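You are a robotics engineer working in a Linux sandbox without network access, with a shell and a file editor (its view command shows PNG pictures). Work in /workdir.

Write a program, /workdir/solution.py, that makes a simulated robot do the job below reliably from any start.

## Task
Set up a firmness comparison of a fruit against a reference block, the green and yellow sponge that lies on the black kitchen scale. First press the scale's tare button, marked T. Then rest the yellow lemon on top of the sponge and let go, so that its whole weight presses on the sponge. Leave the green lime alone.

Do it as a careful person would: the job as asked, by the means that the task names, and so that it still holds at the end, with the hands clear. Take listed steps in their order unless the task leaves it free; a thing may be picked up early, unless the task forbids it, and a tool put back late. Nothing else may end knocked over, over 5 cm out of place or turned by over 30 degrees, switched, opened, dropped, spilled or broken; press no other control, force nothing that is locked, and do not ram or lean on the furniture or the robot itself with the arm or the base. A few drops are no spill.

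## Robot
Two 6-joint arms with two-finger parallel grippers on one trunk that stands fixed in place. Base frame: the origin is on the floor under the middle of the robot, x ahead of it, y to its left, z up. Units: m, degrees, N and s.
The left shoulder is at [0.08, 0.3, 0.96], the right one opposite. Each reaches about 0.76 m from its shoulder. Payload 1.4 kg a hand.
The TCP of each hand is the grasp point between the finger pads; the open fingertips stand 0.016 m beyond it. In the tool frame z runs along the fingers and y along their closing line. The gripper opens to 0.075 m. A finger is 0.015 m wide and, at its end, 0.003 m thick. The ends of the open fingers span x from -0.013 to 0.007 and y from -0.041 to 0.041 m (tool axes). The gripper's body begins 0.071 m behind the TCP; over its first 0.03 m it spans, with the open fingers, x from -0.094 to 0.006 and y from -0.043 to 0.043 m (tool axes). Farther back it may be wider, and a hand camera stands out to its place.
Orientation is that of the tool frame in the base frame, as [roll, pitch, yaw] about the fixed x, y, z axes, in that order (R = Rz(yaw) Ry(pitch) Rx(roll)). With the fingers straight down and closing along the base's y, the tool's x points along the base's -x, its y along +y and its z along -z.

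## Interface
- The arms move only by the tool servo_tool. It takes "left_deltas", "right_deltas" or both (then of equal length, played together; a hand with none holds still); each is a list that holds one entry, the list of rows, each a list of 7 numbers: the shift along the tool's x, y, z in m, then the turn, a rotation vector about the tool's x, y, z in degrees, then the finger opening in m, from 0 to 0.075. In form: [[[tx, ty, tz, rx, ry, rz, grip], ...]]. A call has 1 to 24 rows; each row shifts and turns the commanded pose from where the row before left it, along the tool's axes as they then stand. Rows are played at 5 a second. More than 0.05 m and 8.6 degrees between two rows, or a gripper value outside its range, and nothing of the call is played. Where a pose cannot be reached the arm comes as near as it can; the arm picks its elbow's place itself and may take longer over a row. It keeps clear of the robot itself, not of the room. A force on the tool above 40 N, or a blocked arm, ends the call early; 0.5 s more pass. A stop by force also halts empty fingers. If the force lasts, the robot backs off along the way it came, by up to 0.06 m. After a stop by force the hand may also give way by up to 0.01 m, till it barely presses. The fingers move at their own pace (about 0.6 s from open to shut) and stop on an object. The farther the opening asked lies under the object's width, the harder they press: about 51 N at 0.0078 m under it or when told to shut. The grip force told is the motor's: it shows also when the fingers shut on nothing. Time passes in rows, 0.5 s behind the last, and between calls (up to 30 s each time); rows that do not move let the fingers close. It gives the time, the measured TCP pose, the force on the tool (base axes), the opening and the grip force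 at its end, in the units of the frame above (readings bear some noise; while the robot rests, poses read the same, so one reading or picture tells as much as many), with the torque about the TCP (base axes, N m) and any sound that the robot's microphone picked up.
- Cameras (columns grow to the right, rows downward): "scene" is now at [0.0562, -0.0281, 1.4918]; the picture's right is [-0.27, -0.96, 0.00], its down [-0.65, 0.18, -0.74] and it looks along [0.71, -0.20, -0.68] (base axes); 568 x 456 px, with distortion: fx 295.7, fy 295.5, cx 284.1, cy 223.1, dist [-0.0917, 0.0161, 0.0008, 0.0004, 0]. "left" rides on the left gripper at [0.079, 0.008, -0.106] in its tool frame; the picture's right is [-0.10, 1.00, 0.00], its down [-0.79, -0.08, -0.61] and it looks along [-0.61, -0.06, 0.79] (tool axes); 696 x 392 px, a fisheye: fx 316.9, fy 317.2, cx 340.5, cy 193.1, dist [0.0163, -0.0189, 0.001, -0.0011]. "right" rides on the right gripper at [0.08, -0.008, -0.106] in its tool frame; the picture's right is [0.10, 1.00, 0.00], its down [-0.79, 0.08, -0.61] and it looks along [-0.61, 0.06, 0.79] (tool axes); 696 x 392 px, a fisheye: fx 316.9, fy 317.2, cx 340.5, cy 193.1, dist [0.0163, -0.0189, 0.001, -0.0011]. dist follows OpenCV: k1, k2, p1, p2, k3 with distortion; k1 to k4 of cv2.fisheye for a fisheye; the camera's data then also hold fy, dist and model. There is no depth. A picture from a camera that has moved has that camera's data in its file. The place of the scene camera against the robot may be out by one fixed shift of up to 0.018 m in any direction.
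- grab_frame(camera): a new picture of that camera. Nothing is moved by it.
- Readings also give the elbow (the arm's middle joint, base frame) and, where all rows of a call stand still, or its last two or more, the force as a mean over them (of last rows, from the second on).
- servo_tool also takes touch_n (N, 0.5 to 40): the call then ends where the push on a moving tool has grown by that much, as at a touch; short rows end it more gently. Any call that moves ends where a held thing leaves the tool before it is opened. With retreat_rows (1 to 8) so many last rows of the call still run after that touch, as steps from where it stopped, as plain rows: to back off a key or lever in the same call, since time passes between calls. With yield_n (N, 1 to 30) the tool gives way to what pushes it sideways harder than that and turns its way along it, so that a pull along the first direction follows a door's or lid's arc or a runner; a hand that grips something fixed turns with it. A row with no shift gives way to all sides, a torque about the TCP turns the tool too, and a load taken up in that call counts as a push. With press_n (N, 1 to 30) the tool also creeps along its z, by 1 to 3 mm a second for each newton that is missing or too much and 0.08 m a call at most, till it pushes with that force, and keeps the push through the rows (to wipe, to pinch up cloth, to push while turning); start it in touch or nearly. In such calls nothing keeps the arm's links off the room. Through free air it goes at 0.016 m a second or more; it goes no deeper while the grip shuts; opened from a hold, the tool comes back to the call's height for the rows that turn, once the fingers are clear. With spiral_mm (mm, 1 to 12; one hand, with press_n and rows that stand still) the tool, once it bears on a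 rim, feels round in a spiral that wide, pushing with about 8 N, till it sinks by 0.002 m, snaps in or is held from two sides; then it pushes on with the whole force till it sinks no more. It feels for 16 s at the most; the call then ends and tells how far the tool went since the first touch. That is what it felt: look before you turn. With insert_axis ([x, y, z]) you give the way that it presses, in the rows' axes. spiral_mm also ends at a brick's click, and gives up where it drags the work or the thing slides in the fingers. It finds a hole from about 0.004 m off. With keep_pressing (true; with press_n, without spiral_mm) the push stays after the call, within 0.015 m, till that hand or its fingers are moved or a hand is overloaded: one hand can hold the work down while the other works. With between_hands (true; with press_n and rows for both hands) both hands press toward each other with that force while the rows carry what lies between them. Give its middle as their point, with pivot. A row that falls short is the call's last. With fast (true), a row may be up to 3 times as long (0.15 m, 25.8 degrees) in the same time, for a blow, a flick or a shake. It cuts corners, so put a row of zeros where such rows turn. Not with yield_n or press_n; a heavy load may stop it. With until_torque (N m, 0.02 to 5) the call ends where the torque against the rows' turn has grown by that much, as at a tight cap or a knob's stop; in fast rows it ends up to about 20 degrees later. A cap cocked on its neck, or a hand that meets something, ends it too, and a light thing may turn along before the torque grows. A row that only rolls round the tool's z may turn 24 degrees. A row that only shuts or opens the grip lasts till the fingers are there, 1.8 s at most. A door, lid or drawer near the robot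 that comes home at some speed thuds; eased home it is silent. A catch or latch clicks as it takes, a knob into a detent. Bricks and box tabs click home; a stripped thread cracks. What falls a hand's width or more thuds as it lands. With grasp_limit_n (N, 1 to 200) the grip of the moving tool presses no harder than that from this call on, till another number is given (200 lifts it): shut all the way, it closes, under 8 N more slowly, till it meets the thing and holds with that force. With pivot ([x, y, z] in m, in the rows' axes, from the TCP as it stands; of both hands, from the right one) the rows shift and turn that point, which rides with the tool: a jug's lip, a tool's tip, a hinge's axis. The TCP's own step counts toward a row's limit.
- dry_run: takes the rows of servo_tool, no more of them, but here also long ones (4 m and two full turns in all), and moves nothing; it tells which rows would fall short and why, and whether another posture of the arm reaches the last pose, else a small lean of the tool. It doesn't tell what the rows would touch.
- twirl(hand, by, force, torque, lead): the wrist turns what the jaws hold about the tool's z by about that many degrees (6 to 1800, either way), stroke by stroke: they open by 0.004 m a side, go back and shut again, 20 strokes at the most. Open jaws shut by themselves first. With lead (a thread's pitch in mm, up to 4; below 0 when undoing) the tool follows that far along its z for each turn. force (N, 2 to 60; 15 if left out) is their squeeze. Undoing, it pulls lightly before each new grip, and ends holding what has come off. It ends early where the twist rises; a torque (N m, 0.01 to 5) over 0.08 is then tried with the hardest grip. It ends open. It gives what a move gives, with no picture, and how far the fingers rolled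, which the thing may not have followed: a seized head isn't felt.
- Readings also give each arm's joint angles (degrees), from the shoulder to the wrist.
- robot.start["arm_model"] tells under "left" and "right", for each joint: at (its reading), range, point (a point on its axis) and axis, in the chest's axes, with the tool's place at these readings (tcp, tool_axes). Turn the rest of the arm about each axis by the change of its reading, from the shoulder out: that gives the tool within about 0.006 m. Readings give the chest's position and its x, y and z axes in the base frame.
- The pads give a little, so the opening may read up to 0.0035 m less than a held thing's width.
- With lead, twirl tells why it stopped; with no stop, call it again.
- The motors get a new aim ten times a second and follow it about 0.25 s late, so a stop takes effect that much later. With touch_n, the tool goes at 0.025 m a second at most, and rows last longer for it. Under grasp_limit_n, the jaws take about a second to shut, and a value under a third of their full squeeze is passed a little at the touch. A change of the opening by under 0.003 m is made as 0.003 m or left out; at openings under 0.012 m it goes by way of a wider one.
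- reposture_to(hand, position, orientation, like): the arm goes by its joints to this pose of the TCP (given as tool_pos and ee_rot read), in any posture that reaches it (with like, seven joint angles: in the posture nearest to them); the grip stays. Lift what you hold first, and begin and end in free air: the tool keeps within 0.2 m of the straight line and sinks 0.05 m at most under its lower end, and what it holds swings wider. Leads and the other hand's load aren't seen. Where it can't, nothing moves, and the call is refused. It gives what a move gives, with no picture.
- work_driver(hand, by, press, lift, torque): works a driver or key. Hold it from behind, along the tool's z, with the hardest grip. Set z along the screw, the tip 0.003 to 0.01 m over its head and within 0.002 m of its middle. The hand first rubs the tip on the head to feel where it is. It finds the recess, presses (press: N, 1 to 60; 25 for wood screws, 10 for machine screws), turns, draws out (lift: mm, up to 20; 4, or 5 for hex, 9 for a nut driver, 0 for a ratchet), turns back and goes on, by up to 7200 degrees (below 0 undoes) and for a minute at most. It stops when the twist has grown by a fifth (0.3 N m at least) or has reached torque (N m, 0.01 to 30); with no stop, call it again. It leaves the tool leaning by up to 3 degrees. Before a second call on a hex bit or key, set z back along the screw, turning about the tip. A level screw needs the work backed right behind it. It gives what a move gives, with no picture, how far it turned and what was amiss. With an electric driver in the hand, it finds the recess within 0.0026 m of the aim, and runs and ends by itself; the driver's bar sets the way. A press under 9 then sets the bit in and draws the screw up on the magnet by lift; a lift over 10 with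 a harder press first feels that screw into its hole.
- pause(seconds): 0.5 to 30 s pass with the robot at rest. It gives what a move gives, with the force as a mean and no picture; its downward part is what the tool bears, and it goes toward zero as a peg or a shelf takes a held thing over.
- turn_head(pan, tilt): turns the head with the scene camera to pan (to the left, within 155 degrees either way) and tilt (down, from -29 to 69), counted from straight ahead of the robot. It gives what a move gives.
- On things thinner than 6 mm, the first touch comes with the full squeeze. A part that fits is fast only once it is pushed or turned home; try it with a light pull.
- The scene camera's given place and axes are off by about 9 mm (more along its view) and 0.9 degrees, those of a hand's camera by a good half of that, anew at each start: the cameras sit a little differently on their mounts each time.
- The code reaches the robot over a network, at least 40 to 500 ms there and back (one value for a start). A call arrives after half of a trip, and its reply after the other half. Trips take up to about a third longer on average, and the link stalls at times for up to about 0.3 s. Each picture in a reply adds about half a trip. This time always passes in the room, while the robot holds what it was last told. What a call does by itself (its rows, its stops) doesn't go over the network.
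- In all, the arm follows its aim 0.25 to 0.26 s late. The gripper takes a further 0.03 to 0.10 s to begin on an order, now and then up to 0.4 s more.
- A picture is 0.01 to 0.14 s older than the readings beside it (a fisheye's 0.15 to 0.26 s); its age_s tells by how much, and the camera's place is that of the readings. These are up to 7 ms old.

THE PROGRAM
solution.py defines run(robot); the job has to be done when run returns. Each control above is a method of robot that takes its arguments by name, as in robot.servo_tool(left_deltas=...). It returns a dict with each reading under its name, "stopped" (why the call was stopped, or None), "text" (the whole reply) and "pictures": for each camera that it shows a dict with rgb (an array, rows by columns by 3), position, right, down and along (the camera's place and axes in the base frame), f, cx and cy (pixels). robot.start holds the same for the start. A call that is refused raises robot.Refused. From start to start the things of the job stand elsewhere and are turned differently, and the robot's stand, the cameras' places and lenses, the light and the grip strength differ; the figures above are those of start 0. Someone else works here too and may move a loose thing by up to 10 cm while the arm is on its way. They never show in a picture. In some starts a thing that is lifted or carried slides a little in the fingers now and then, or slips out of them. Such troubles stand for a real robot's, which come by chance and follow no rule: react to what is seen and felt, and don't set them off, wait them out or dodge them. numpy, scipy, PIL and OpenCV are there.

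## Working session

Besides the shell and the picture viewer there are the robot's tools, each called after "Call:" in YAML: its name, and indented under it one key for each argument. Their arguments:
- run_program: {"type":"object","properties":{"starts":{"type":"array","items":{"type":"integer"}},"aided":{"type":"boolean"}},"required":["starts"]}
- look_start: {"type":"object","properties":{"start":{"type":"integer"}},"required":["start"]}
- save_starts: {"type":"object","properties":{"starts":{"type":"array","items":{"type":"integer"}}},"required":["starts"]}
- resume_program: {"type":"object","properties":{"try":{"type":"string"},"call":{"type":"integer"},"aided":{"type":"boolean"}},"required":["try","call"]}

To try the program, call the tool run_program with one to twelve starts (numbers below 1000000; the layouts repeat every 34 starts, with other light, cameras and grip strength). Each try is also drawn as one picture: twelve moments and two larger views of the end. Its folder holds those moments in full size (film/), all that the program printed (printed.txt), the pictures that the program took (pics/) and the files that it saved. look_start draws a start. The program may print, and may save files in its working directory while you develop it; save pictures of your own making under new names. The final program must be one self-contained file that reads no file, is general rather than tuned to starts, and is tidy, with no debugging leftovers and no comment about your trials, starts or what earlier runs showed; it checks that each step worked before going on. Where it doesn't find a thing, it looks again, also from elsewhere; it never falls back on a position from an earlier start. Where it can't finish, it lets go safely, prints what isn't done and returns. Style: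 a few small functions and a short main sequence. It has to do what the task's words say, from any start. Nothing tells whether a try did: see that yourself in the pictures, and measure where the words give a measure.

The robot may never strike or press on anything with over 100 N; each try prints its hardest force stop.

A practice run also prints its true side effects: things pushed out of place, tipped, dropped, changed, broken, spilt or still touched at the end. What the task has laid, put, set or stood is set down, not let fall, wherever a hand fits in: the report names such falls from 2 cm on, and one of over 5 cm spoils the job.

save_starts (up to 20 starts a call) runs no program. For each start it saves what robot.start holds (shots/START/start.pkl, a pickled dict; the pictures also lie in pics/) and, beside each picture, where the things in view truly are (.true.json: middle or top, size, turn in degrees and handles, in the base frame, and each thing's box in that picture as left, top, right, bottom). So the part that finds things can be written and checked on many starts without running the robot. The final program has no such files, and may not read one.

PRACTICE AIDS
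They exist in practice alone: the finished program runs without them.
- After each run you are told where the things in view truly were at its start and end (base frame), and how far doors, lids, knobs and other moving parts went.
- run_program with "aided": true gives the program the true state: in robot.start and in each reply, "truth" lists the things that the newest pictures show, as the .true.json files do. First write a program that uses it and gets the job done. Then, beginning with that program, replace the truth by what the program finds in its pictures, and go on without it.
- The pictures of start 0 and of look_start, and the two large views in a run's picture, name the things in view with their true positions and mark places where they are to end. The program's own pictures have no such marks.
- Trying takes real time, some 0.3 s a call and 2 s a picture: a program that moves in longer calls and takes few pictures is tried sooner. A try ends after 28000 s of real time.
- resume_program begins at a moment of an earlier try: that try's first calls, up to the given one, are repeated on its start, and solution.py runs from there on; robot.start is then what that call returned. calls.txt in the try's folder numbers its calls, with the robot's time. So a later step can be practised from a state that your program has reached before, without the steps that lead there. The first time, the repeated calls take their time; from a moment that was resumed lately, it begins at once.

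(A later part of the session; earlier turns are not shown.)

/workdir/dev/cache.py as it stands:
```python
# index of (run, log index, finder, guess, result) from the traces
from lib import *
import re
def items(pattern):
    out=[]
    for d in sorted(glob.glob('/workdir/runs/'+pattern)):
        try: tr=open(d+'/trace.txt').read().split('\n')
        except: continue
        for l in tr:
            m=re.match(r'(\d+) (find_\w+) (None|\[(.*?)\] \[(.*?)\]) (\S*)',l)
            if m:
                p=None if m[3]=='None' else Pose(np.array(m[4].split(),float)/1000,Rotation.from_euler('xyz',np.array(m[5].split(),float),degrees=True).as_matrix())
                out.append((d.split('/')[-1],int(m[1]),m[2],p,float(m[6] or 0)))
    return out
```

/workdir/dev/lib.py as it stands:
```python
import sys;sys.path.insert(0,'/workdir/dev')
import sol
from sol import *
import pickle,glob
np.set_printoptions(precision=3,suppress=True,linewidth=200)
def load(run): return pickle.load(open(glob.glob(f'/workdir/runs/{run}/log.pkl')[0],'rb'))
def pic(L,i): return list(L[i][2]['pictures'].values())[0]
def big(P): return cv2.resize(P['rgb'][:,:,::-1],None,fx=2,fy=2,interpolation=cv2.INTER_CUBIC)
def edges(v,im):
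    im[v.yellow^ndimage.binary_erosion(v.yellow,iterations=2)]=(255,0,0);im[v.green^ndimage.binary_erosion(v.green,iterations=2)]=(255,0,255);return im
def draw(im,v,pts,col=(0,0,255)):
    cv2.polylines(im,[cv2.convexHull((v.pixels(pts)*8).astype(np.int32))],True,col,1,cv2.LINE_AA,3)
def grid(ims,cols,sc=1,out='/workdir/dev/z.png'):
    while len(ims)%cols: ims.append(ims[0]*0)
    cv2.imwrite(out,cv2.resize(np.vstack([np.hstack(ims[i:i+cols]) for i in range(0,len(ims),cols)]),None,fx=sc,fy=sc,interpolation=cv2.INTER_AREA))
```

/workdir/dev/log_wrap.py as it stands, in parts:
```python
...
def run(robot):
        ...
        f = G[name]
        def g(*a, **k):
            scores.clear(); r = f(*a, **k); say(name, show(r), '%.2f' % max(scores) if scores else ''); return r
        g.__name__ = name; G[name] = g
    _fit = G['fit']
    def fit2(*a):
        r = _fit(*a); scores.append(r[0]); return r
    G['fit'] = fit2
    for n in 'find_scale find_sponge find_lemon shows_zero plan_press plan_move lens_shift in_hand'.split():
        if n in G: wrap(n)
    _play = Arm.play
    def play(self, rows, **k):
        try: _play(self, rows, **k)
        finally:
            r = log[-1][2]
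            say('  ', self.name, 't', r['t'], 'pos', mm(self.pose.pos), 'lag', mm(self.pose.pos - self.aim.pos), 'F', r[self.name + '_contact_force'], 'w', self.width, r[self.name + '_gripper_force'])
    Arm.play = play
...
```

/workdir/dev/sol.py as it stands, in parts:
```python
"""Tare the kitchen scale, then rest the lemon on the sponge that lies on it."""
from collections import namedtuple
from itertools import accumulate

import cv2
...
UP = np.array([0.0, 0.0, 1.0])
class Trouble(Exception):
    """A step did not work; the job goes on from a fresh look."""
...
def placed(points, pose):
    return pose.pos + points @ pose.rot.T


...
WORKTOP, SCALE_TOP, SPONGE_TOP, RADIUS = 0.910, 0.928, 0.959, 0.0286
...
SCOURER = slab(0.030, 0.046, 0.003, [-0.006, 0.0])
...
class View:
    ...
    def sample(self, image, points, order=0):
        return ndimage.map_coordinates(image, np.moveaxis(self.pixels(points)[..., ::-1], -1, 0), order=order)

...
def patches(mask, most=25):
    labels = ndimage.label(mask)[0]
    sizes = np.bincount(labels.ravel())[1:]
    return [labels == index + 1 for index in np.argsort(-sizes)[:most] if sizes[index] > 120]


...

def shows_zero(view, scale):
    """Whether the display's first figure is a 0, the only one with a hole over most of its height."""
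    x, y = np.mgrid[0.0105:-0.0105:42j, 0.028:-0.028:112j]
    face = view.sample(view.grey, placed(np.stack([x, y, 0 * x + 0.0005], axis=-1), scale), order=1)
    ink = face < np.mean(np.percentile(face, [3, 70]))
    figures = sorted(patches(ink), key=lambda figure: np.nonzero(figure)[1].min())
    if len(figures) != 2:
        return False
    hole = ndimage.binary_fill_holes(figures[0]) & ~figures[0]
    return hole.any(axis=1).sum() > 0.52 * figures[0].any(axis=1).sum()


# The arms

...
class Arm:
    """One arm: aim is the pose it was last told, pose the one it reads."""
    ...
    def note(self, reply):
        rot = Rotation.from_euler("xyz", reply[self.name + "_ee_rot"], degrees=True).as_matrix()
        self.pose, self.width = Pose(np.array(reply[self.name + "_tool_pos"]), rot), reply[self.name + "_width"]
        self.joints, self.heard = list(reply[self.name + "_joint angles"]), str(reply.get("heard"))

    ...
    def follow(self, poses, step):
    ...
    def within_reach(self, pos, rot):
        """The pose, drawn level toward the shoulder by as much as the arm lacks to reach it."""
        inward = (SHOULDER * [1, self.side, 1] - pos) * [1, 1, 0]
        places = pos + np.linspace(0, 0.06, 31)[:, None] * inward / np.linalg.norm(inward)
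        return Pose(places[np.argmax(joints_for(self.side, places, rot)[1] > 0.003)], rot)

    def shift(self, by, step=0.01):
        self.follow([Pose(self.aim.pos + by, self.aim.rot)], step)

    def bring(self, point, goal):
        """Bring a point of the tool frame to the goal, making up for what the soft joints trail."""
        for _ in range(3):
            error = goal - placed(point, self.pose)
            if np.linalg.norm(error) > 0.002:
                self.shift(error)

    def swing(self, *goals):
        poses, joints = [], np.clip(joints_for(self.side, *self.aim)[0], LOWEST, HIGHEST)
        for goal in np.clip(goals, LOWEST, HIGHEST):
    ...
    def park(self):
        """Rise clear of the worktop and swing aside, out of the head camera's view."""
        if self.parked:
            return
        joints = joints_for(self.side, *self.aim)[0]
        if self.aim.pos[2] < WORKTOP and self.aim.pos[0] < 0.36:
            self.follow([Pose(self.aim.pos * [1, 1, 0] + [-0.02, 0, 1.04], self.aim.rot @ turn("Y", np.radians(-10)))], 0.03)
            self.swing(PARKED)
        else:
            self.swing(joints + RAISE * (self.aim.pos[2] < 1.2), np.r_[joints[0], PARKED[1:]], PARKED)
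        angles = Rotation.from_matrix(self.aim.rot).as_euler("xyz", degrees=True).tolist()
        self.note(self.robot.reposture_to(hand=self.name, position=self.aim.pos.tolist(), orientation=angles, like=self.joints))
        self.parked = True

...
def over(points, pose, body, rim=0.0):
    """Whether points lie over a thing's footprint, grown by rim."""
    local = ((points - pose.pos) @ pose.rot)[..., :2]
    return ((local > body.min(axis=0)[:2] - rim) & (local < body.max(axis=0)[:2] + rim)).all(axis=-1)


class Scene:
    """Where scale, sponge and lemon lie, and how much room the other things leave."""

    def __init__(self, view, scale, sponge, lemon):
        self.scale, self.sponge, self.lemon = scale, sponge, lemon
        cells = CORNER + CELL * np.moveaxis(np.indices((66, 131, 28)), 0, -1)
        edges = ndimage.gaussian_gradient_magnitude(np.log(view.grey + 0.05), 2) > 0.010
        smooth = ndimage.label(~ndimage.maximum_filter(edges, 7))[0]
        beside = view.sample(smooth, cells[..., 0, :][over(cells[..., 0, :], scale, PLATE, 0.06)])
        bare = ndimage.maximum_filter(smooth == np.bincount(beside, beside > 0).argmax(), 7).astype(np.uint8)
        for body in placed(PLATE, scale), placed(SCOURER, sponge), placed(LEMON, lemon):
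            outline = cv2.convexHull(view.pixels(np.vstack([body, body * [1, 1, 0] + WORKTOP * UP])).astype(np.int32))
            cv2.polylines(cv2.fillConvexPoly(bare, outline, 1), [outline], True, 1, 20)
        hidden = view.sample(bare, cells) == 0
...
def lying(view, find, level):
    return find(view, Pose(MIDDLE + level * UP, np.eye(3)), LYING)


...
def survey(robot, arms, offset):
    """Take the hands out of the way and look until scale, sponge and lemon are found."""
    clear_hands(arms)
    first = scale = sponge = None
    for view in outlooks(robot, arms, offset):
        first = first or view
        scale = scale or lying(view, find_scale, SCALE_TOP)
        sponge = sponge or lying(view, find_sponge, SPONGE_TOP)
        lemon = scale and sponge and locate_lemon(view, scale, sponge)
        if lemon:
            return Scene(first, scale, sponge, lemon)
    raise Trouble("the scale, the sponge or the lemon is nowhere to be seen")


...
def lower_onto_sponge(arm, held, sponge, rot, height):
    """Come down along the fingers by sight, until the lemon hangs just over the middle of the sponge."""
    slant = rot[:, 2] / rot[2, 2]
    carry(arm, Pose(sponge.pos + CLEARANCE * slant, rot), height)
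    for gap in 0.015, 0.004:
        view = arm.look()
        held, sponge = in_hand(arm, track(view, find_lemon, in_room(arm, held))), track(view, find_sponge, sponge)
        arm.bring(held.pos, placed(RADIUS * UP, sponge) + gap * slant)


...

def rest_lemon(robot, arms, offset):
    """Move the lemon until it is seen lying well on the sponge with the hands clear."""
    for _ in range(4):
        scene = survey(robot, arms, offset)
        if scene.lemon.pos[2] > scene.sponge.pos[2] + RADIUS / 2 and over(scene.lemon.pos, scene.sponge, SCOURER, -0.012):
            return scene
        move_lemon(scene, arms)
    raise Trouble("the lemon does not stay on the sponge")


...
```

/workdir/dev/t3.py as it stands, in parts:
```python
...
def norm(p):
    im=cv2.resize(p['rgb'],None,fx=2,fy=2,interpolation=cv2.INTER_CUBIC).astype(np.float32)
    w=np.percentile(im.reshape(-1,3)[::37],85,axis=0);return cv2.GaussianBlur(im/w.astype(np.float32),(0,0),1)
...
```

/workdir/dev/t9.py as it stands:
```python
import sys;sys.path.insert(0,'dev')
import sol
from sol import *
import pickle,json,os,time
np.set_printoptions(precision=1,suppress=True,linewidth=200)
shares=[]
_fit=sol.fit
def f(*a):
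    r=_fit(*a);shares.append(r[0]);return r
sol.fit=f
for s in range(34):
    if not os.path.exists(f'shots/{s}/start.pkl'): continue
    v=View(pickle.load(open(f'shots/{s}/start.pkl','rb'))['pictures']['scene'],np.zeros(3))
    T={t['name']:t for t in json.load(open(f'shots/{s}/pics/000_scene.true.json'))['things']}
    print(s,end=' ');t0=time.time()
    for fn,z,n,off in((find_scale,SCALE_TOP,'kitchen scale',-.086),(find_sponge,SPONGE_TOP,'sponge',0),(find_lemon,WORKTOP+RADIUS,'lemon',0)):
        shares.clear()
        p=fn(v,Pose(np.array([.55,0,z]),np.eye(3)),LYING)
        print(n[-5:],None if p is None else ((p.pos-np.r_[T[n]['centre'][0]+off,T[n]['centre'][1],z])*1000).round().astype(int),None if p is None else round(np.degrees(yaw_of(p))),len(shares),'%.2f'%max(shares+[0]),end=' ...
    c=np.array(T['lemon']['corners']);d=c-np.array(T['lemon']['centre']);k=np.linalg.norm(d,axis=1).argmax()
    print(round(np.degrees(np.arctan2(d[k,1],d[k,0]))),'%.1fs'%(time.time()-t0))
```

```bash
cd /workdir && (python dev/t9.py | tr -s ' ' | cut -c1-150) & cd /workdir/dev && python t29.py '012*' '013*' | tr -s ' ' | cut -c1-140; wait
```

```text
012_start0 51 lean 51 sp 0.88 le 0.62 true [-60. 0. 57.] err [ 0.1 0.4 -1.3] [-0. -2. -2.] [ 1. 7. 16.]
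012_start0 55 lean 52 sp 0.83 le 0.63 true [-19. 2. 49.] err [ 1.2 3.2 -0.3] [-0. -4. -1.] [ 2. 8. 13.]
012_start22 71 lean 53 sp 0.91 le 0.64 true [-70. -30. 63.] err [-1.3 0.7 0.5] [ 2. -2. -2.] [-4. 2. 9.]
012_start22 74 lean 53 sp 0.90 le 0.66 true [-16. -6. 46.] err [-0.1 1.6 -0.3] [ 2. -3. -3.] [-5. -0. 8.]
012_start26 83 lean 56 sp 0.93 le 0.54 true [-64. -31. 62.] err [-1. -1.5 0.3] [ 4. -1. -2.] [-4. 0. 8.]
012_start26 87 lean 56 sp 0.87 le 0.55 true [-24. -6. 37.] err [ 2.1 -4.1 0.1] [ 4. -0. -2.] [-7. -1. 6.]
012_start3 82 lean 48 sp 0.89 le 0.71 true [-58. 7. 58.] err [-1.2 -5.6 -0.4] [ 1. -0. -3.] [0. 1. 1.]
012_start3 85 lean 49 sp 0.85 le 0.68 true [-15. 5. 45.] err [-1.1 -5.4 0.5] [ 1. -2. -4.] [ 1. 3. -0.]
012_start32 74 lean 59 sp 0.92 le 0.70 true [-82. -47. 59.] err [-1.7 -2.1 1.2] [-0. 1. -2.] [ -3. 1. -11.]
012_start32 78 lean 60 sp 0.85 le 0.72 true [-22. -12. 35.] err [-2.7 -0.4 0.4] [-0. 2. -2.] [-4. 2. -9.]
012_start5 55 lean 51 sp 0.89 le 0.68 true [-65. -5. 58.] err [ 0.1 -0.2 -1.7] [ 1. -1. -0.] [-2. 3. 2.]
012_start5 59 lean 53 sp 0.81 le 0.69 true [-20. -3. 43.] err [-0.1 -0.3 -0.7] [ 0. -1. -1.] [-2. 1. -0.]
012_start5 98 lean 52 sp 0.90 le 0.66 true [-62. -4. 53.] err [-0. 2.3 -1.2] [ 1. -0. -0.] [ 1. -1. 2.]
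012_start5 102 lean 53 sp 0.83 le 0.65 true [-20. -5. 42.] err [-0.2 1.7 0.1] [ 1. -1. -0.] [2. 2. 1.]
012_start7 48 lean 56 sp 0.93 le 0.78 true [-77. -36. 50.] err [-6.1 1.5 -1.2] [ 2. -4. -2.] [-4. -2. 21.]
012_start7 52 lean 58 sp 0.86 le 0.73 true [-15. -14. 67.] err [ 3.8 -2.7 -1.3] [ 0. -5. -6.] [-5. -2. 16.]
012_start9 86 lean 48 sp 0.91 le 0.49 true [-44. -2. 60.] err [ 1.5 1.1 -0.4] [ 1. -0. 1.] [-3. 1. -0.]
012_start9 89 lean 48 sp 0.88 le 0.50 true [-21. 2. 47.] err [ 0.5 0.8 -0.2] [ 0. -0. -0.] [-2. 0. -1.]
013_start1 57 lean 49 sp 0.90 le 0.76 true [-57. -3. 69.] err [ 1.7 -1.3 -1.2] [ 0. -1. 1.] [-1. 4. 2.]
013_start1 59 lean 49 sp 0.85 le 0.71 true [-17. 4. 45.] err [ 0.6 -0.5 -0.6] [ 1. -1. 1.] [1. 2. 2.]
013_start10 55 lean 45 sp 0.82 le 0.81 true [-44. -8. 71.] err [ 1.9 0. -2.5] [ 1. -3. -2.] [-6. 7. 11.]
013_start10 59 lean 45 sp 0.77 le 0.79 true [-12. 0. 49.] err [ 1.3 -0.7 -1.4] [ 2. -4. -3.] [-6. 7. 8.]
013_start11 56 lean 48 sp 0.90 le 0.58 true [-63. -6. 63.] err [ 1.3 0.4 -0.6] [-1. 1. -0.] [ 1. 4. -4.]
013_start11 60 lean 49 sp 0.86 le 0.64 true [-18. -6. 41.] err [-0.3 5.4 -0.7] [-2. 1. -1.] [ 2. 4. -4.]
013_start12 53 lean 49 sp 0.90 le 0.69 true [-51. 16. 69.] err [3. 0.9 1.6] [ 5. -2. -4.] [-8. -1. -3.]
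013_start12 57 lean 49 sp 0.86 le 0.70 true [-17. 7. 43.] err [ 1.2 -3.1 0.3] [ 4. -2. -5.] [-9. -4. -3.]
013_start13 48 lean 48 sp 0.91 le 0.63 true [-61. -21. 61.] err [ 2. -1. -1.1] [-2. 0. 3.] [ 5. 1. -7.]
013_start13 52 lean 48 sp 0.88 le 0.61 true [-22. -2. 38.] err [ 0.6 1.2 -2.4] [-2. 1. 3.] [ 8. -3. -5.]
013_start14 79 lean 40 sp 0.87 le 0.64 true [-42. -3. 64.] err [ 2. -1.2 -2.8] [-1. -1. 1.] [-4. 2. 3.]
013_start14 83 lean 40 sp 0.81 le 0.65 true [-13. 2. 39.] err [ 0.5 -1.7 -0.8] [-1. -1. 1.] [-4. 2. 2.]
013_start15 54 lean 56 sp 0.92 le 0.73 true [-70. 24. 60.] err [-0.2 -0.9 -0.7] [-3. -0. 0.] [-4. -8. 2.]
013_start15 58 lean 56 sp 0.84 le 0.72 true [-21. 7. 43.] err [-0.1 -2. -0.8] [-3. -1. 0.] [-5. -8. 1.]
013_start16 50 lean 52 sp 0.92 le 0.73 true [-69. -30. 65.] err [ 0. 1.3 -0.4] [-1. 1. -1.] [ 2. 10. -6.]
013_start16 52 lean 53 sp 0.87 le 0.67 true [-21. -4. 43.] err [ 0.7 3.1 -0.8] [-0. 1. 0.] [ 3. 7. -5.]
013_start18 54 lean 48 sp 0.84 le 0.78 true [-62. 0. 64.] err [-0. -1. -0.4] [ 3. 1. -2.] [-4. 2. -9.]
013_start18 58 lean 49 sp 0.79 le 0.77 true [-17. 2. 40.] err [-0.5 -1.1 0.2] [ 3. 0. -1.] [-2. 0. -8.]
013_start4 53 lean 43 sp 0.86 le 0.69 true [-57. 3. 62.] err [ 2.1 -2.9 -2.1] [-1. 4. 2.] [ -1. -4. -12.]
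013_start4 56 lean 44 sp 0.84 le 0.70 true [-17. 4. 43.] err [-0. -2.7 -1.4] [-1. 3. 1.] [ 2. -4. -11.]
013_start6 52 lean 52 sp 0.89 le 0.75 true [-66. -7. 62.] err [-1.1 -1.2 -1.3] [ 0. 0. -1.] [0. 6. 6.]
013_start6 56 lean 53 sp 0.75 le 0.77 true [-19. 0. 43.] err [-0.4 4.4 -0.2] [ 1. -0. -2.] [1. 5. 5.]
013_start8 52 lean 48 sp 0.87 le 0.76 true [-55. -1. 62.] err [ 0.9 0.4 -0.4] [ 1. -1. -1.] [-3. 2. 2.]
013_start8 55 lean 48 sp 0.80 le 0.72 true [-19. -1. 44.] err [0.6 0.1 0.5] [ 1. -2. -1.] [-2. 2. 1.]
0 scale [-19 -16 -2] 0 64 0.86 | ponge [-24 -17 0] 0 8 0.95 | lemon [-21 -12 0] -85 8 0.98 | -84 2.1s
1 scale [15 -7 0] 0 92 0.93 | ponge [16 -8 1] 0 4 0.88 | lemon [ 13 -10 1] -84 8 0.88 | -80 2.4s
2 scale [ -1 -11 1] 0 100 0.95 | ponge [ 1 -11 1] 1 4 0.74 | lemon [ 5 -17 1] -15 8 0.89 | 171 2.7s
3 scale [ 5 8 -1] 0 84 0.88 | ponge [2 8 0] 0 4 0.95 | lemon [ 3 12 0] 61 8 0.97 | 67 2.3s
4 scale [18 5 0] 1 40 0.98 | ponge [22 9 1] 2 8 0.75 | lemon [19 -1 0] -176 8 0.94 | -175 1.5s
5 scale [18 6 0] 0 64 0.98 | ponge [21 5 1] -3 4 0.73 | lemon [21 2 0] -80 8 0.91 | -75 2.0s
6 scale [ 1 -7 0] 0 68 0.96 | ponge [ 1 -7 1] 0 4 0.89 | lemon [ 0 -9 0] 84 8 0.98 | 86 2.0s
7 scale [ 2 8 -1] 0 80 0.96 | ponge [0 8 1] 0 4 0.83 | lemon [3 9 0] 131 8 0.99 | 133 2.1s
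8 scale [17 -5 0] 0 60 0.97 | ponge [18 -6 1] -1 4 0.79 | lemon [20 -8 0] 12 8 0.95 | 13 1.8s
9 scale [ 3 24 0] 1 56 0.97 | ponge [ 4 25 1] -1 8 0.77 | lemon [ 3 20 0] 37 8 0.96 | 35 1.8s
10 scale [-3 6 0] 0 88 0.96 | ponge [-3 5 1] -1 4 0.84 | lemon [-6 3 1] -84 8 0.92 | -80 2.3s
11 scale [13 1 0] -1 76 0.97 | ponge [13 -1 1] -2 4 0.89 | lemon [5 0 0] -123 8 0.98 | -120 2.0s
12 scale [24 30 1] 1 64 0.91 | ponge [29 33 1] 1 4 0.71 | lemon [23 17 1] -103 8 0.77 | -105 1.9s
13 scale [-3 8 -1] 1 112 0.97 | ponge [-4 9 1] 0 4 0.83 | lemon [-2 7 0] 138 8 0.98 | 140 2.7s
14 scale [17 -1 1] 0 84 0.96 | ponge [19 -3 1] -1 4 0.79 | lemon [16 -9 0] 148 8 0.93 | 156 2.1s
15 scale [12 2 0] 0 60 0.98 | ponge [14 2 1] -1 8 0.76 | lemon [ 9 -4 0] 111 8 0.94 | 113 1.8s
16 scale [ 6 20 0] 1 100 0.98 | ponge [ 8 21 1] 0 4 0.76 | lemon [10 15 0] -170 8 0.93 | -171 2.5s
17 scale [-10 14 0] 0 60 0.98 | ponge [-9 14 1] -1 8 0.75 | lemon [-12 9 0] 130 8 0.96 | 134 1.8s
18 scale [ 0 14 0] -1 48 0.98 | ponge [ 4 14 1] 3 8 0.81 | lemon [-3 8 0] -41 8 0.88 | -34 1.6s
19 scale [15 -5 1] 0 96 0.96 | ponge [18 -4 1] 1 4 0.78 | lemon [ 15 -10 0] 123 8 0.93 | 127 2.3s
20 scale [ 9 -8 -1] -1 100 0.95 | ponge [ 8 -10 1] 0 4 0.78 | lemon [ 7 -10 0] 9 8 0.97 | 10 2.5s
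22 scale [ 5 -11 0] -1 80 0.94 | ponge [ 7 -12 1] 176 4 0.68 | lemon [ 0 -16 0] -142 8 0.94 | -141 2.1s
23 scale [5 0 0] 0 84 0.96 | ponge [6 1 1] 0 4 0.82 | lemon [ 7 -7 1] -116 8 0.83 | -115 2.1s
24 scale [15 5 -1] 1 84 0.94 | ponge [16 7 1] 1 4 0.93 | lemon [17 2 0] 178 8 0.97 | 178 2.1s
25 scale [ 9 -8 -1] 0 100 0.97 | ponge [ 8 -8 1] 0 4 0.77 | lemon [11 -9 0] -59 8 0.97 | -59 2.6s
26 scale [-9 1 0] 0 72 0.98 | ponge [-9 0 1] -1 8 0.85 | lemon [-11 1 0] -97 8 0.96 | -97 2.4s
27 scale [ 13 -23 0] -1 76 0.97 | ponge [ 14 -25 1] -1 4 0.81 | lemon [ 11 -32 0] -141 8 0.92 | -144 2.5s
28 scale [ 5 10 -1] 0 76 0.91 | ponge [ 4 10 1] 0 4 0.91 | lemon [4 9 0] -160 8 0.98 | -157 2.5s
29 scale [24 -4 0] -1 104 0.95 | ponge [27 -5 1] 0 4 0.81 | lemon [23 -7 1] -92 8 0.90 | -89 3.1s
30 scale [26 8 1] 0 96 0.95 | ponge [32 11 1] 179 4 0.74 | lemon [20 1 1] 166 8 0.80 | 167 2.9s
31 scale [-11 -8 -1] -1 88 0.93 | ponge [-13 -11 1] -1 4 0.88 | lemon [-14 -8 0] -74 8 0.95 | -71 2.6s
32 scale [11 -4 0] 1 88 0.97 | ponge [12 -2 1] 1 4 0.79 | lemon [16 -8 0] 129 8 0.94 | 134 2.8s
33 scale [-4 -2 0] 0 76 0.98 | ponge [-4 0 1] -1 4 0.81 | lemon [-4 -5 1] 81 8 0.93 | 81 2.5s
```

```bash
cd /workdir/dev && cat ../runs/021_start13/printed.txt; cat > t42.py <<'EOF'
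from lib import *
L=load(sys.argv[1]);a,b=int(sys.argv[2]),int(sys.argv[3]);h=sys.argv[4]
for i in range(a,b):
    n,k,r=L[i]
    if n=='grab_frame':
        T={t['name']:t for t in r.get('truth',[])}
        print(i,k['camera'],*[f"{m} {T[m]['centre']}" for m in ('lemon','sponge') if m in T])
    elif h+'_tool_pos' in r:
        rows=np.array(k.get(h+'_deltas',[[[0]*7]])[0]);R=Rotation.from_euler('xyz',r[h+'_ee_rot'],degrees=True).as_matrix()
        print(i,n[:5],len(rows),'cmd',(R@rows[:,:3].sum(0)*1000).round(),'press' if 'press_n' in k else '','pos',(np.array(r[h+'_tool_pos'])*1000).round(),'lean %.1f'%np.degrees(np.arcsin(-R[2,0])),'F',r[h+'_contact_force'],r[h+'_width'])
EOF
grep plan_move ../runs/021_start13/trace.txt; python t42.py 021_start13 1 76 right
```

```text
0 [ 0.  3. 43.] [0.584, 0.006, 0.944]
1 [-11.   5.  42.] [0.588, 0.004, 0.944]
2 [-10.  13.  42.] [0.595, 0.002, 0.944]
3 [-5. -9. 42.] [0.594, 0.002, 0.944]
4 [-2.  5. 42.] [0.599, 0.001, 0.944]
5 [-4. 14. 42.] [0.599, 0.002, 0.944]
6 [ -6. -14.  43.] [0.599, 0.001, 0.944]
7 [-14.   2.  42.] [0.6, 0.0, 0.944]
8 [ 5.  4. 43.] [0.599, 0.0, 0.944]
3 plan_move right (35, 58) None (0, 58) 
41 plan_move left (-25, 58) None (0, 58) 
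77 plan_move right (20, 58) None (0, 58) 
112 plan_move left (-15, 58) None (0, 58) 
147 plan_move left (5, 58) None (0, 58) 
181 plan_move left (-5, 58) None (0, 58) 
216 plan_move right (5, 58) None (0, 58) 
249 plan_move left (-25, 58) None (0, 58) 
1 scene lemon [0.584, 0.009, 0.987] sponge [0.584, 0.006, 0.944]
2 turn_ 1 cmd [0. 0. 0.]  pos [ 243. -484. 1158.] lean 42.8 F [0.1, 1.0, -3.5] 0.0748
3 scene lemon [0.584, 0.009, 0.987] sponge [0.584, 0.006, 0.944]
4 right lemon [0.584, 0.009, 0.987] sponge [0.584, 0.006, 0.944]
5 servo 24 cmd [-107.  325.   26.]  pos [ 358. -132. 1177.] lean 55.5 F [-1.0, 0.5, 2.2] 0.0748
6 servo 9 cmd [96. 67. 59.]  pos [ 467.  -63. 1210.] lean 77.7 F [-2.5, -0.6, -0.8] 0.0748
7 right lemon [0.584, 0.009, 0.987] sponge [0.584, 0.006, 0.944]
8 servo 5 cmd [  19.   10. -178.]  pos [ 519.  -35. 1044.] lean 58.5 F [-0.4, 0.1, 2.4] 0.0748
9 right lemon [0.584, 0.009, 0.987] sponge [0.584, 0.006, 0.944]
10 servo 5 cmd [ 28.  12. -36.]  pos [ 543.  -24. 1001.] lean 57.3 F [-6.7, -3.5, -1.0] 0.0748
11 servo 1 cmd [4. 2. 7.]  pos [ 550.  -21. 1011.] lean 58.4 F [-8.8, -3.6, -2.5] 0.0748
12 servo 1 cmd [-3. -1. -3.]  pos [ 549.  -22. 1008.] lean 58.2 F [2.1, 1.6, 1.8] 0.0748
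13 right lemon [0.584, 0.009, 0.987] sponge [0.584, 0.006, 0.944]
14 servo 4 cmd [ 23.  16. -16.]  pos [570.  -9. 991.] lean 57.7 F [0.0, -0.4, 0.2] 0.0748
15 servo 1 cmd [2. 3. 2.]  pos [573.  -6. 995.] lean 58.4 F [-6.7, -3.1, -1.4] 0.0748
16 servo 1 cmd [-2. -0. -2.]  pos [573.  -5. 995.] lean 58.4 F [1.1, 0.5, 1.1] 0.0748
17 right lemon [0.584, 0.009, 0.987] sponge [0.584, 0.006, 0.944]
18 servo 3 cmd [ 17.  16. -14.]  pos [587.   8. 976.] lean 57.7 F [-6.2, -4.1, -1.6] 0.0748
19 servo 1 cmd [3. 2. 5.]  pos [592.  12. 983.] lean 58.6 F [-7.0, -4.7, -2.1] 0.0748
20 servo 1 cmd [-2. -2. -2.]  pos [591.  12. 980.] lean 58.3 F [2.7, 1.3, 1.3] 0.0748
21 right lemon [0.584, 0.009, 0.987] sponge [0.584, 0.006, 0.944]
22 servo 3 cmd [0. 0. 0.]  pos [591.  12. 978.] lean 58.4 F [1.2, 0.7, 0.3] 0.0543
23 servo 24 cmd [-69.  16.  49.]  pos [ 516.    3. 1006.] lean 55.9 F [-4.1, -5.0, -4.6] 0.0543
24 servo 1 cmd [-4. -0.  0.]  pos [ 511.    4. 1006.] lean 55.7 F [4.1, 2.3, -1.4] 0.0543
25 right lemon [0.502, 0.008, 1.015] sponge [0.583, 0.006, 0.944]
26 servo 6 cmd [ 54.   0. -16.]  pos [ 562.    5. 1004.] lean 57.0 F [-9.5, -8.4, -6.0] 0.0543
27 servo 2 cmd [  4.  -1. -12.]  pos [567.   4. 997.] lean 57.2 F [0.2, 1.7, 0.8] 0.0543
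28 servo 1 cmd [-1. -0. -5.]  pos [566.   4. 988.] lean 56.9 F [3.3, 3.4, 0.9] 0.0543
29 right lemon [0.555, 0.01, 0.997] sponge [0.583, 0.006, 0.944]
30 servo 3 cmd [20. -4. -7.]  pos [584.  -1. 979.] lean 56.5 F [-8.5, -4.8, -2.1] 0.0543
31 servo 1 cmd [2. 1. 3.]  pos [587.   2. 981.] lean 56.9 F [-11.7, -8.9, -4.3] 0.0543
32 servo 10 cmd [0. 0. 0.] press pos [591.   3. 976.] lean 58.2 F [2.0, 3.5, 2.3] 0.0543
33 servo 7 cmd [0. 0. 0.]  pos [591.   3. 972.] lean 58.1 F [0.0, -0.3, 0.5] 0.075
34 servo 10 cmd [-76.  -1.  48.]  pos [ 519.    4. 1013.] lean 58.0 F [4.7, 3.6, 1.0] 0.075
35 servo 24 cmd [-168. -203.  211.]  pos [ 312. -237. 1154.] lean 43.0 F [-1.5, 2.0, -2.4] 0.075
36 servo 15 cmd [-195. -183.    0.]  pos [ 244. -484. 1154.] lean 42.7 F [1.4, 1.8, -5.2] 0.075
37 repos 1 cmd [0. 0. 0.]  pos [ 243. -483. 1160.] lean 43.1 F [0.9, 0.7, 1.3] 0.075
38 turn_ 1 cmd [0. 0. 0.]  pos [ 243. -483. 1160.] lean 43.1 F [-0.3, -0.2, -1.0] 0.075
39 scene lemon [0.577, 0.009, 0.986] sponge [0.588, 0.004, 0.944]
40 turn_ 1 cmd [0. 0. 0.]  pos [ 243. -483. 1160.] lean 43.1 F [0.1, 0.5, -1.3] 0.075
41 scene lemon [0.577, 0.009, 0.986] sponge [0.588, 0.004, 0.944]
42 left lemon [0.577, 0.009, 0.986] sponge [0.588, 0.004, 0.944]
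43 servo 1 cmd [0. 0. 0.]  pos [ 243. -483. 1160.] lean 43.1 F [-0.7, 0.2, -1.3] 0.075
44 servo 1 cmd [0. 0. 0.]  pos [ 243. -483. 1160.] lean 43.1 F [0.3, 0.2, -0.5] 0.075
45 left lemon [0.577, 0.009, 0.986] sponge [0.588, 0.004, 0.944]
46 servo 1 cmd [0. 0. 0.]  pos [ 243. -483. 1160.] lean 43.1 F [0.3, 0.7, -1.5] 0.075
47 left lemon [0.577, 0.009, 0.986] sponge [0.588, 0.004, 0.944]
48 servo 1 cmd [0. 0. 0.]  pos [ 243. -483. 1160.] lean 43.1 F [-0.2, -0.3, -0.4] 0.075
49 servo 1 cmd [0. 0. 0.]  pos [ 243. -483. 1160.] lean 43.1 F [0.1, 0.4, -0.2] 0.075
50 servo 1 cmd [0. 0. 0.]  pos [ 243. -483. 1160.] lean 43.1 F [1.2, 0.2, -1.0] 0.075
51 left lemon [0.577, 0.009, 0.986] sponge [0.588, 0.004, 0.944]
52 servo 1 cmd [0. 0. 0.]  pos [ 243. -483. 1160.] lean 43.1 F [0.5, 0.6, -0.3] 0.075
53 servo 1 cmd [0. 0. 0.]  pos [ 243. -483. 1160.] lean 43.1 F [1.1, 0.9, -1.0] 0.075
54 servo 1 cmd [0. 0. 0.]  pos [ 243. -483. 1160.] lean 43.1 F [0.4, 0.3, -1.4] 0.075
55 left lemon [0.577, 0.009, 0.986] sponge [0.588, 0.004, 0.944]
56 servo 1 cmd [0. 0. 0.]  pos [ 243. -483. 1160.] lean 43.1 F [0.9, 0.9, -0.8] 0.075
57 left lemon [0.577, 0.009, 0.986] sponge [0.588, 0.004, 0.944]
58 servo 1 cmd [0. 0. 0.]  pos [ 243. -483. 1160.] lean 43.1 F [0.4, 0.9, -0.6] 0.075
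59 servo 1 cmd [0. 0. 0.]  pos [ 243. -483. 1160.] lean 43.1 F [0.3, 0.9, -0.1] 0.075
60 left lemon [0.517, 0.008, 1.012] sponge [0.588, 0.004, 0.944]
61 servo 1 cmd [0. 0. 0.]  pos [ 243. -483. 1160.] lean 43.1 F [0.2, 0.6, -1.4] 0.075
62 servo 1 cmd [0. 0. 0.]  pos [ 243. -483. 1160.] lean 43.1 F [0.3, 0.6, -0.9] 0.075
63 servo 1 cmd [0. 0. 0.]  pos [ 243. -483. 1160.] lean 43.1 F [-0.1, 1.0, -1.4] 0.075
64 left lemon [0.562, 0.012, 1.006] sponge [0.588, 0.004, 0.944]
65 servo 1 cmd [0. 0. 0.]  pos [ 243. -483. 1160.] lean 43.2 F [0.3, 0.1, -0.5] 0.075
66 servo 1 cmd [0. 0. 0.]  pos [ 243. -483. 1160.] lean 43.2 F [0.5, -0.2, -1.2] 0.075
67 servo 1 cmd [0. 0. 0.]  pos [ 243. -483. 1160.] lean 43.2 F [-0.2, 0.5, -0.3] 0.075
68 servo 1 cmd [0. 0. 0.] press pos [ 243. -483. 1160.] lean 43.2 F [0.5, -0.6, -0.3] 0.075
69 servo 1 cmd [0. 0. 0.]  pos [ 243. -483. 1160.] lean 43.2 F [0.4, -0.4, -0.2] 0.075
70 servo 1 cmd [0. 0. 0.]  pos [ 243. -483. 1160.] lean 43.2 F [-0.6, 0.0, -1.3] 0.075
71 servo 1 cmd [0. 0. 0.]  pos [ 243. -483. 1160.] lean 43.2 F [-0.2, 0.3, -0.9] 0.075
72 servo 1 cmd [0. 0. 0.]  pos [ 243. -483. 1160.] lean 43.2 F [0.2, -0.2, -0.6] 0.075
73 repos 1 cmd [0. 0. 0.]  pos [ 243. -483. 1160.] lean 43.2 F [0.2, 0.2, -0.6] 0.075
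74 turn_ 1 cmd [0. 0. 0.]  pos [ 243. -483. 1161.] lean 43.2 F [-0.1, 0.7, -0.2] 0.075
75 scene lemon [0.585, 0.015, 0.986] sponge [0.595, 0.002, 0.944]
```

```bash
cd /workdir/dev && python - <<'EOF'
s=open('sol.py').read()
def rep(a,b):
    global s
    assert s.count(a)==1,(s.count(a),a)
    s=s.replace(a,b)
rep(s[s.index("def shows_zero"):s.index("# The arms")],'''def display_ink(view, scale):
    """The display's dark figures, seen square on, at 2 pixels a millimetre."""
    x, y = np.mgrid[0.0105:-0.0105:42j, 0.028:-0.028:112j]
    face = view.sample(view.grey, placed(np.stack([x, y, 0 * x + 0.0005], axis=-1), scale), order=1)
    return face < np.mean(np.percentile(face, [3, 70]))


def shows_zero(view, scale):
    """Whether the display's first figure is a 0, the only one with a hole over most of its height."""
    figures = sorted(patches(display_ink(view, scale)), key=lambda figure: np.nonzero(figure)[1].min())
    if len(figures) != 2:
        return False
    hole = ndimage.binary_fill_holes(figures[0]) & ~figures[0]
    return hole.any(axis=1).sum() > 0.52 * figures[0].any(axis=1).sum()


def shows_weight(view, scale):
    """Whether the figures spread over the display, as those of a fruit's weight do and a single 0 does not."""
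    columns = np.nonzero(display_ink(view, scale)[8:-8, 4:-4])[1]
    return len(columns) > 0 and columns.std() > 24


''')
rep("from collections import namedtuple\n","from collections import namedtuple\nfrom contextlib import suppress\n")
rep('''            if np.linalg.norm(error) > 0.002:
                self.shift(error)
''','''            if np.linalg.norm(error) > 0.002:
                self.follow([self.within_reach(self.aim.pos + error, self.aim.rot)], step=0.01)
        if np.linalg.norm(goal - placed(point, self.pose)) > 0.015:
            raise Trouble(f"the {self.name} hand does not get to its goal")
''')
rep('''        self.note(self.robot.reposture_to(hand=self.name, position=self.aim.pos.tolist(), orientation=angles, like=self.joints))
''','''        with suppress(self.robot.Refused):  # this sets the robot's own aim right again
            self.note(self.robot.reposture_to(hand=self.name, position=self.aim.pos.tolist(), orientation=angles, like=self.joints))
''')
rep('''    """Where scale, sponge and lemon lie, and how much room the other things leave."""

    def __init__(self, view, scale, sponge, lemon):
        self.scale, self.sponge, self.lemon = scale, sponge, lemon
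''','''    """Where scale, sponge and lemon lie, whether the display shows a weight, and what room other things leave."""

    def __init__(self, view, scale, sponge, lemon, weighed):
        self.scale, self.sponge, self.lemon, self.weighed = scale, sponge, lemon, weighed
        self.resting = lemon.pos[2] > sponge.pos[2] + RADIUS / 2 and over(lemon.pos, sponge, SCOURER, -0.012)
''')
rep('''        scale = scale or lying(view, find_scale, SCALE_TOP)
''','''        if scale is None:
            scale = lying(view, find_scale, SCALE_TOP)
            weighed = scale and shows_weight(view, scale)
''')
rep("Scene(first, scale, sponge, lemon)","Scene(first, scale, sponge, lemon, weighed)")
rep('''    for gap in 0.015, 0.004:
''','''    for gap in 0.025 * slant, 0.012 * UP:
''')
rep("placed(RADIUS * UP, sponge) + gap * slant)","placed(RADIUS * UP, sponge) + gap)")
rep(s[s.index("def rest_lemon"):],'''def attempt(step, *arguments, times=1):
    """What the step returns, or None if it runs into trouble each time."""
    for _ in range(times):
        try:
            return step(*arguments)
        except Trouble as trouble:
            print(f"Looking afresh: {trouble}.")
    return None


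def undisturbed(first, now):
    return np.linalg.norm(now.pos - first.pos) < 0.025 and abs(now.rot[:, 0] @ first.rot[:, 0]) > np.cos(0.3)


def rest_lemon(robot, arms, offset):
    """Move the lemon until it lies on the sponge with the hands clear. Returns the scene as last seen.

    While the display lacks its weight it is set down anew, unless that has begun to shift the sponge."""
    first = scene = attempt(survey, robot, arms, offset, times=3)
    for move in range(14):
        if scene is None or scene.resting and (scene.weighed or move > 9 or not undisturbed(first.sponge, scene.sponge)):
            break
        attempt(move_lemon, scene, arms)
        scene = attempt(survey, robot, arms, offset, times=3)
    return scene


def run(robot):
    arms = [Arm(robot, "left", 1), Arm(robot, "right", -1)]
    offset = attempt(tare, robot, arms, times=6)
    scene = None if offset is None else rest_lemon(robot, arms, offset)
    attempt(clear_hands, arms, times=3)
    if offset is None:
        print("Not done: the scale is not tared, and the lemon is not on the sponge.")
    elif not (scene and scene.resting):
        print("Not done: the scale is tared, but the lemon was not seen resting on the sponge.")
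    elif not scene.weighed:
        print("The scale is tared and the lemon rests on the sponge, but the display does not show its weight.")
    else:
        print("Done: the scale is tared, the lemon rests on the sponge and the display shows its weight.")
''')
open('sol.py','w').write(s)
w=open('log_wrap.py').read()
open('log_wrap.py','w').write(w.replace("shows_zero plan_press","shows_zero shows_weight plan_press"))
EOF
cd .. && cat dev/sol.py dev/log_wrap.py > solution.py && python -c "import solution"
```

```text
(no output)
```

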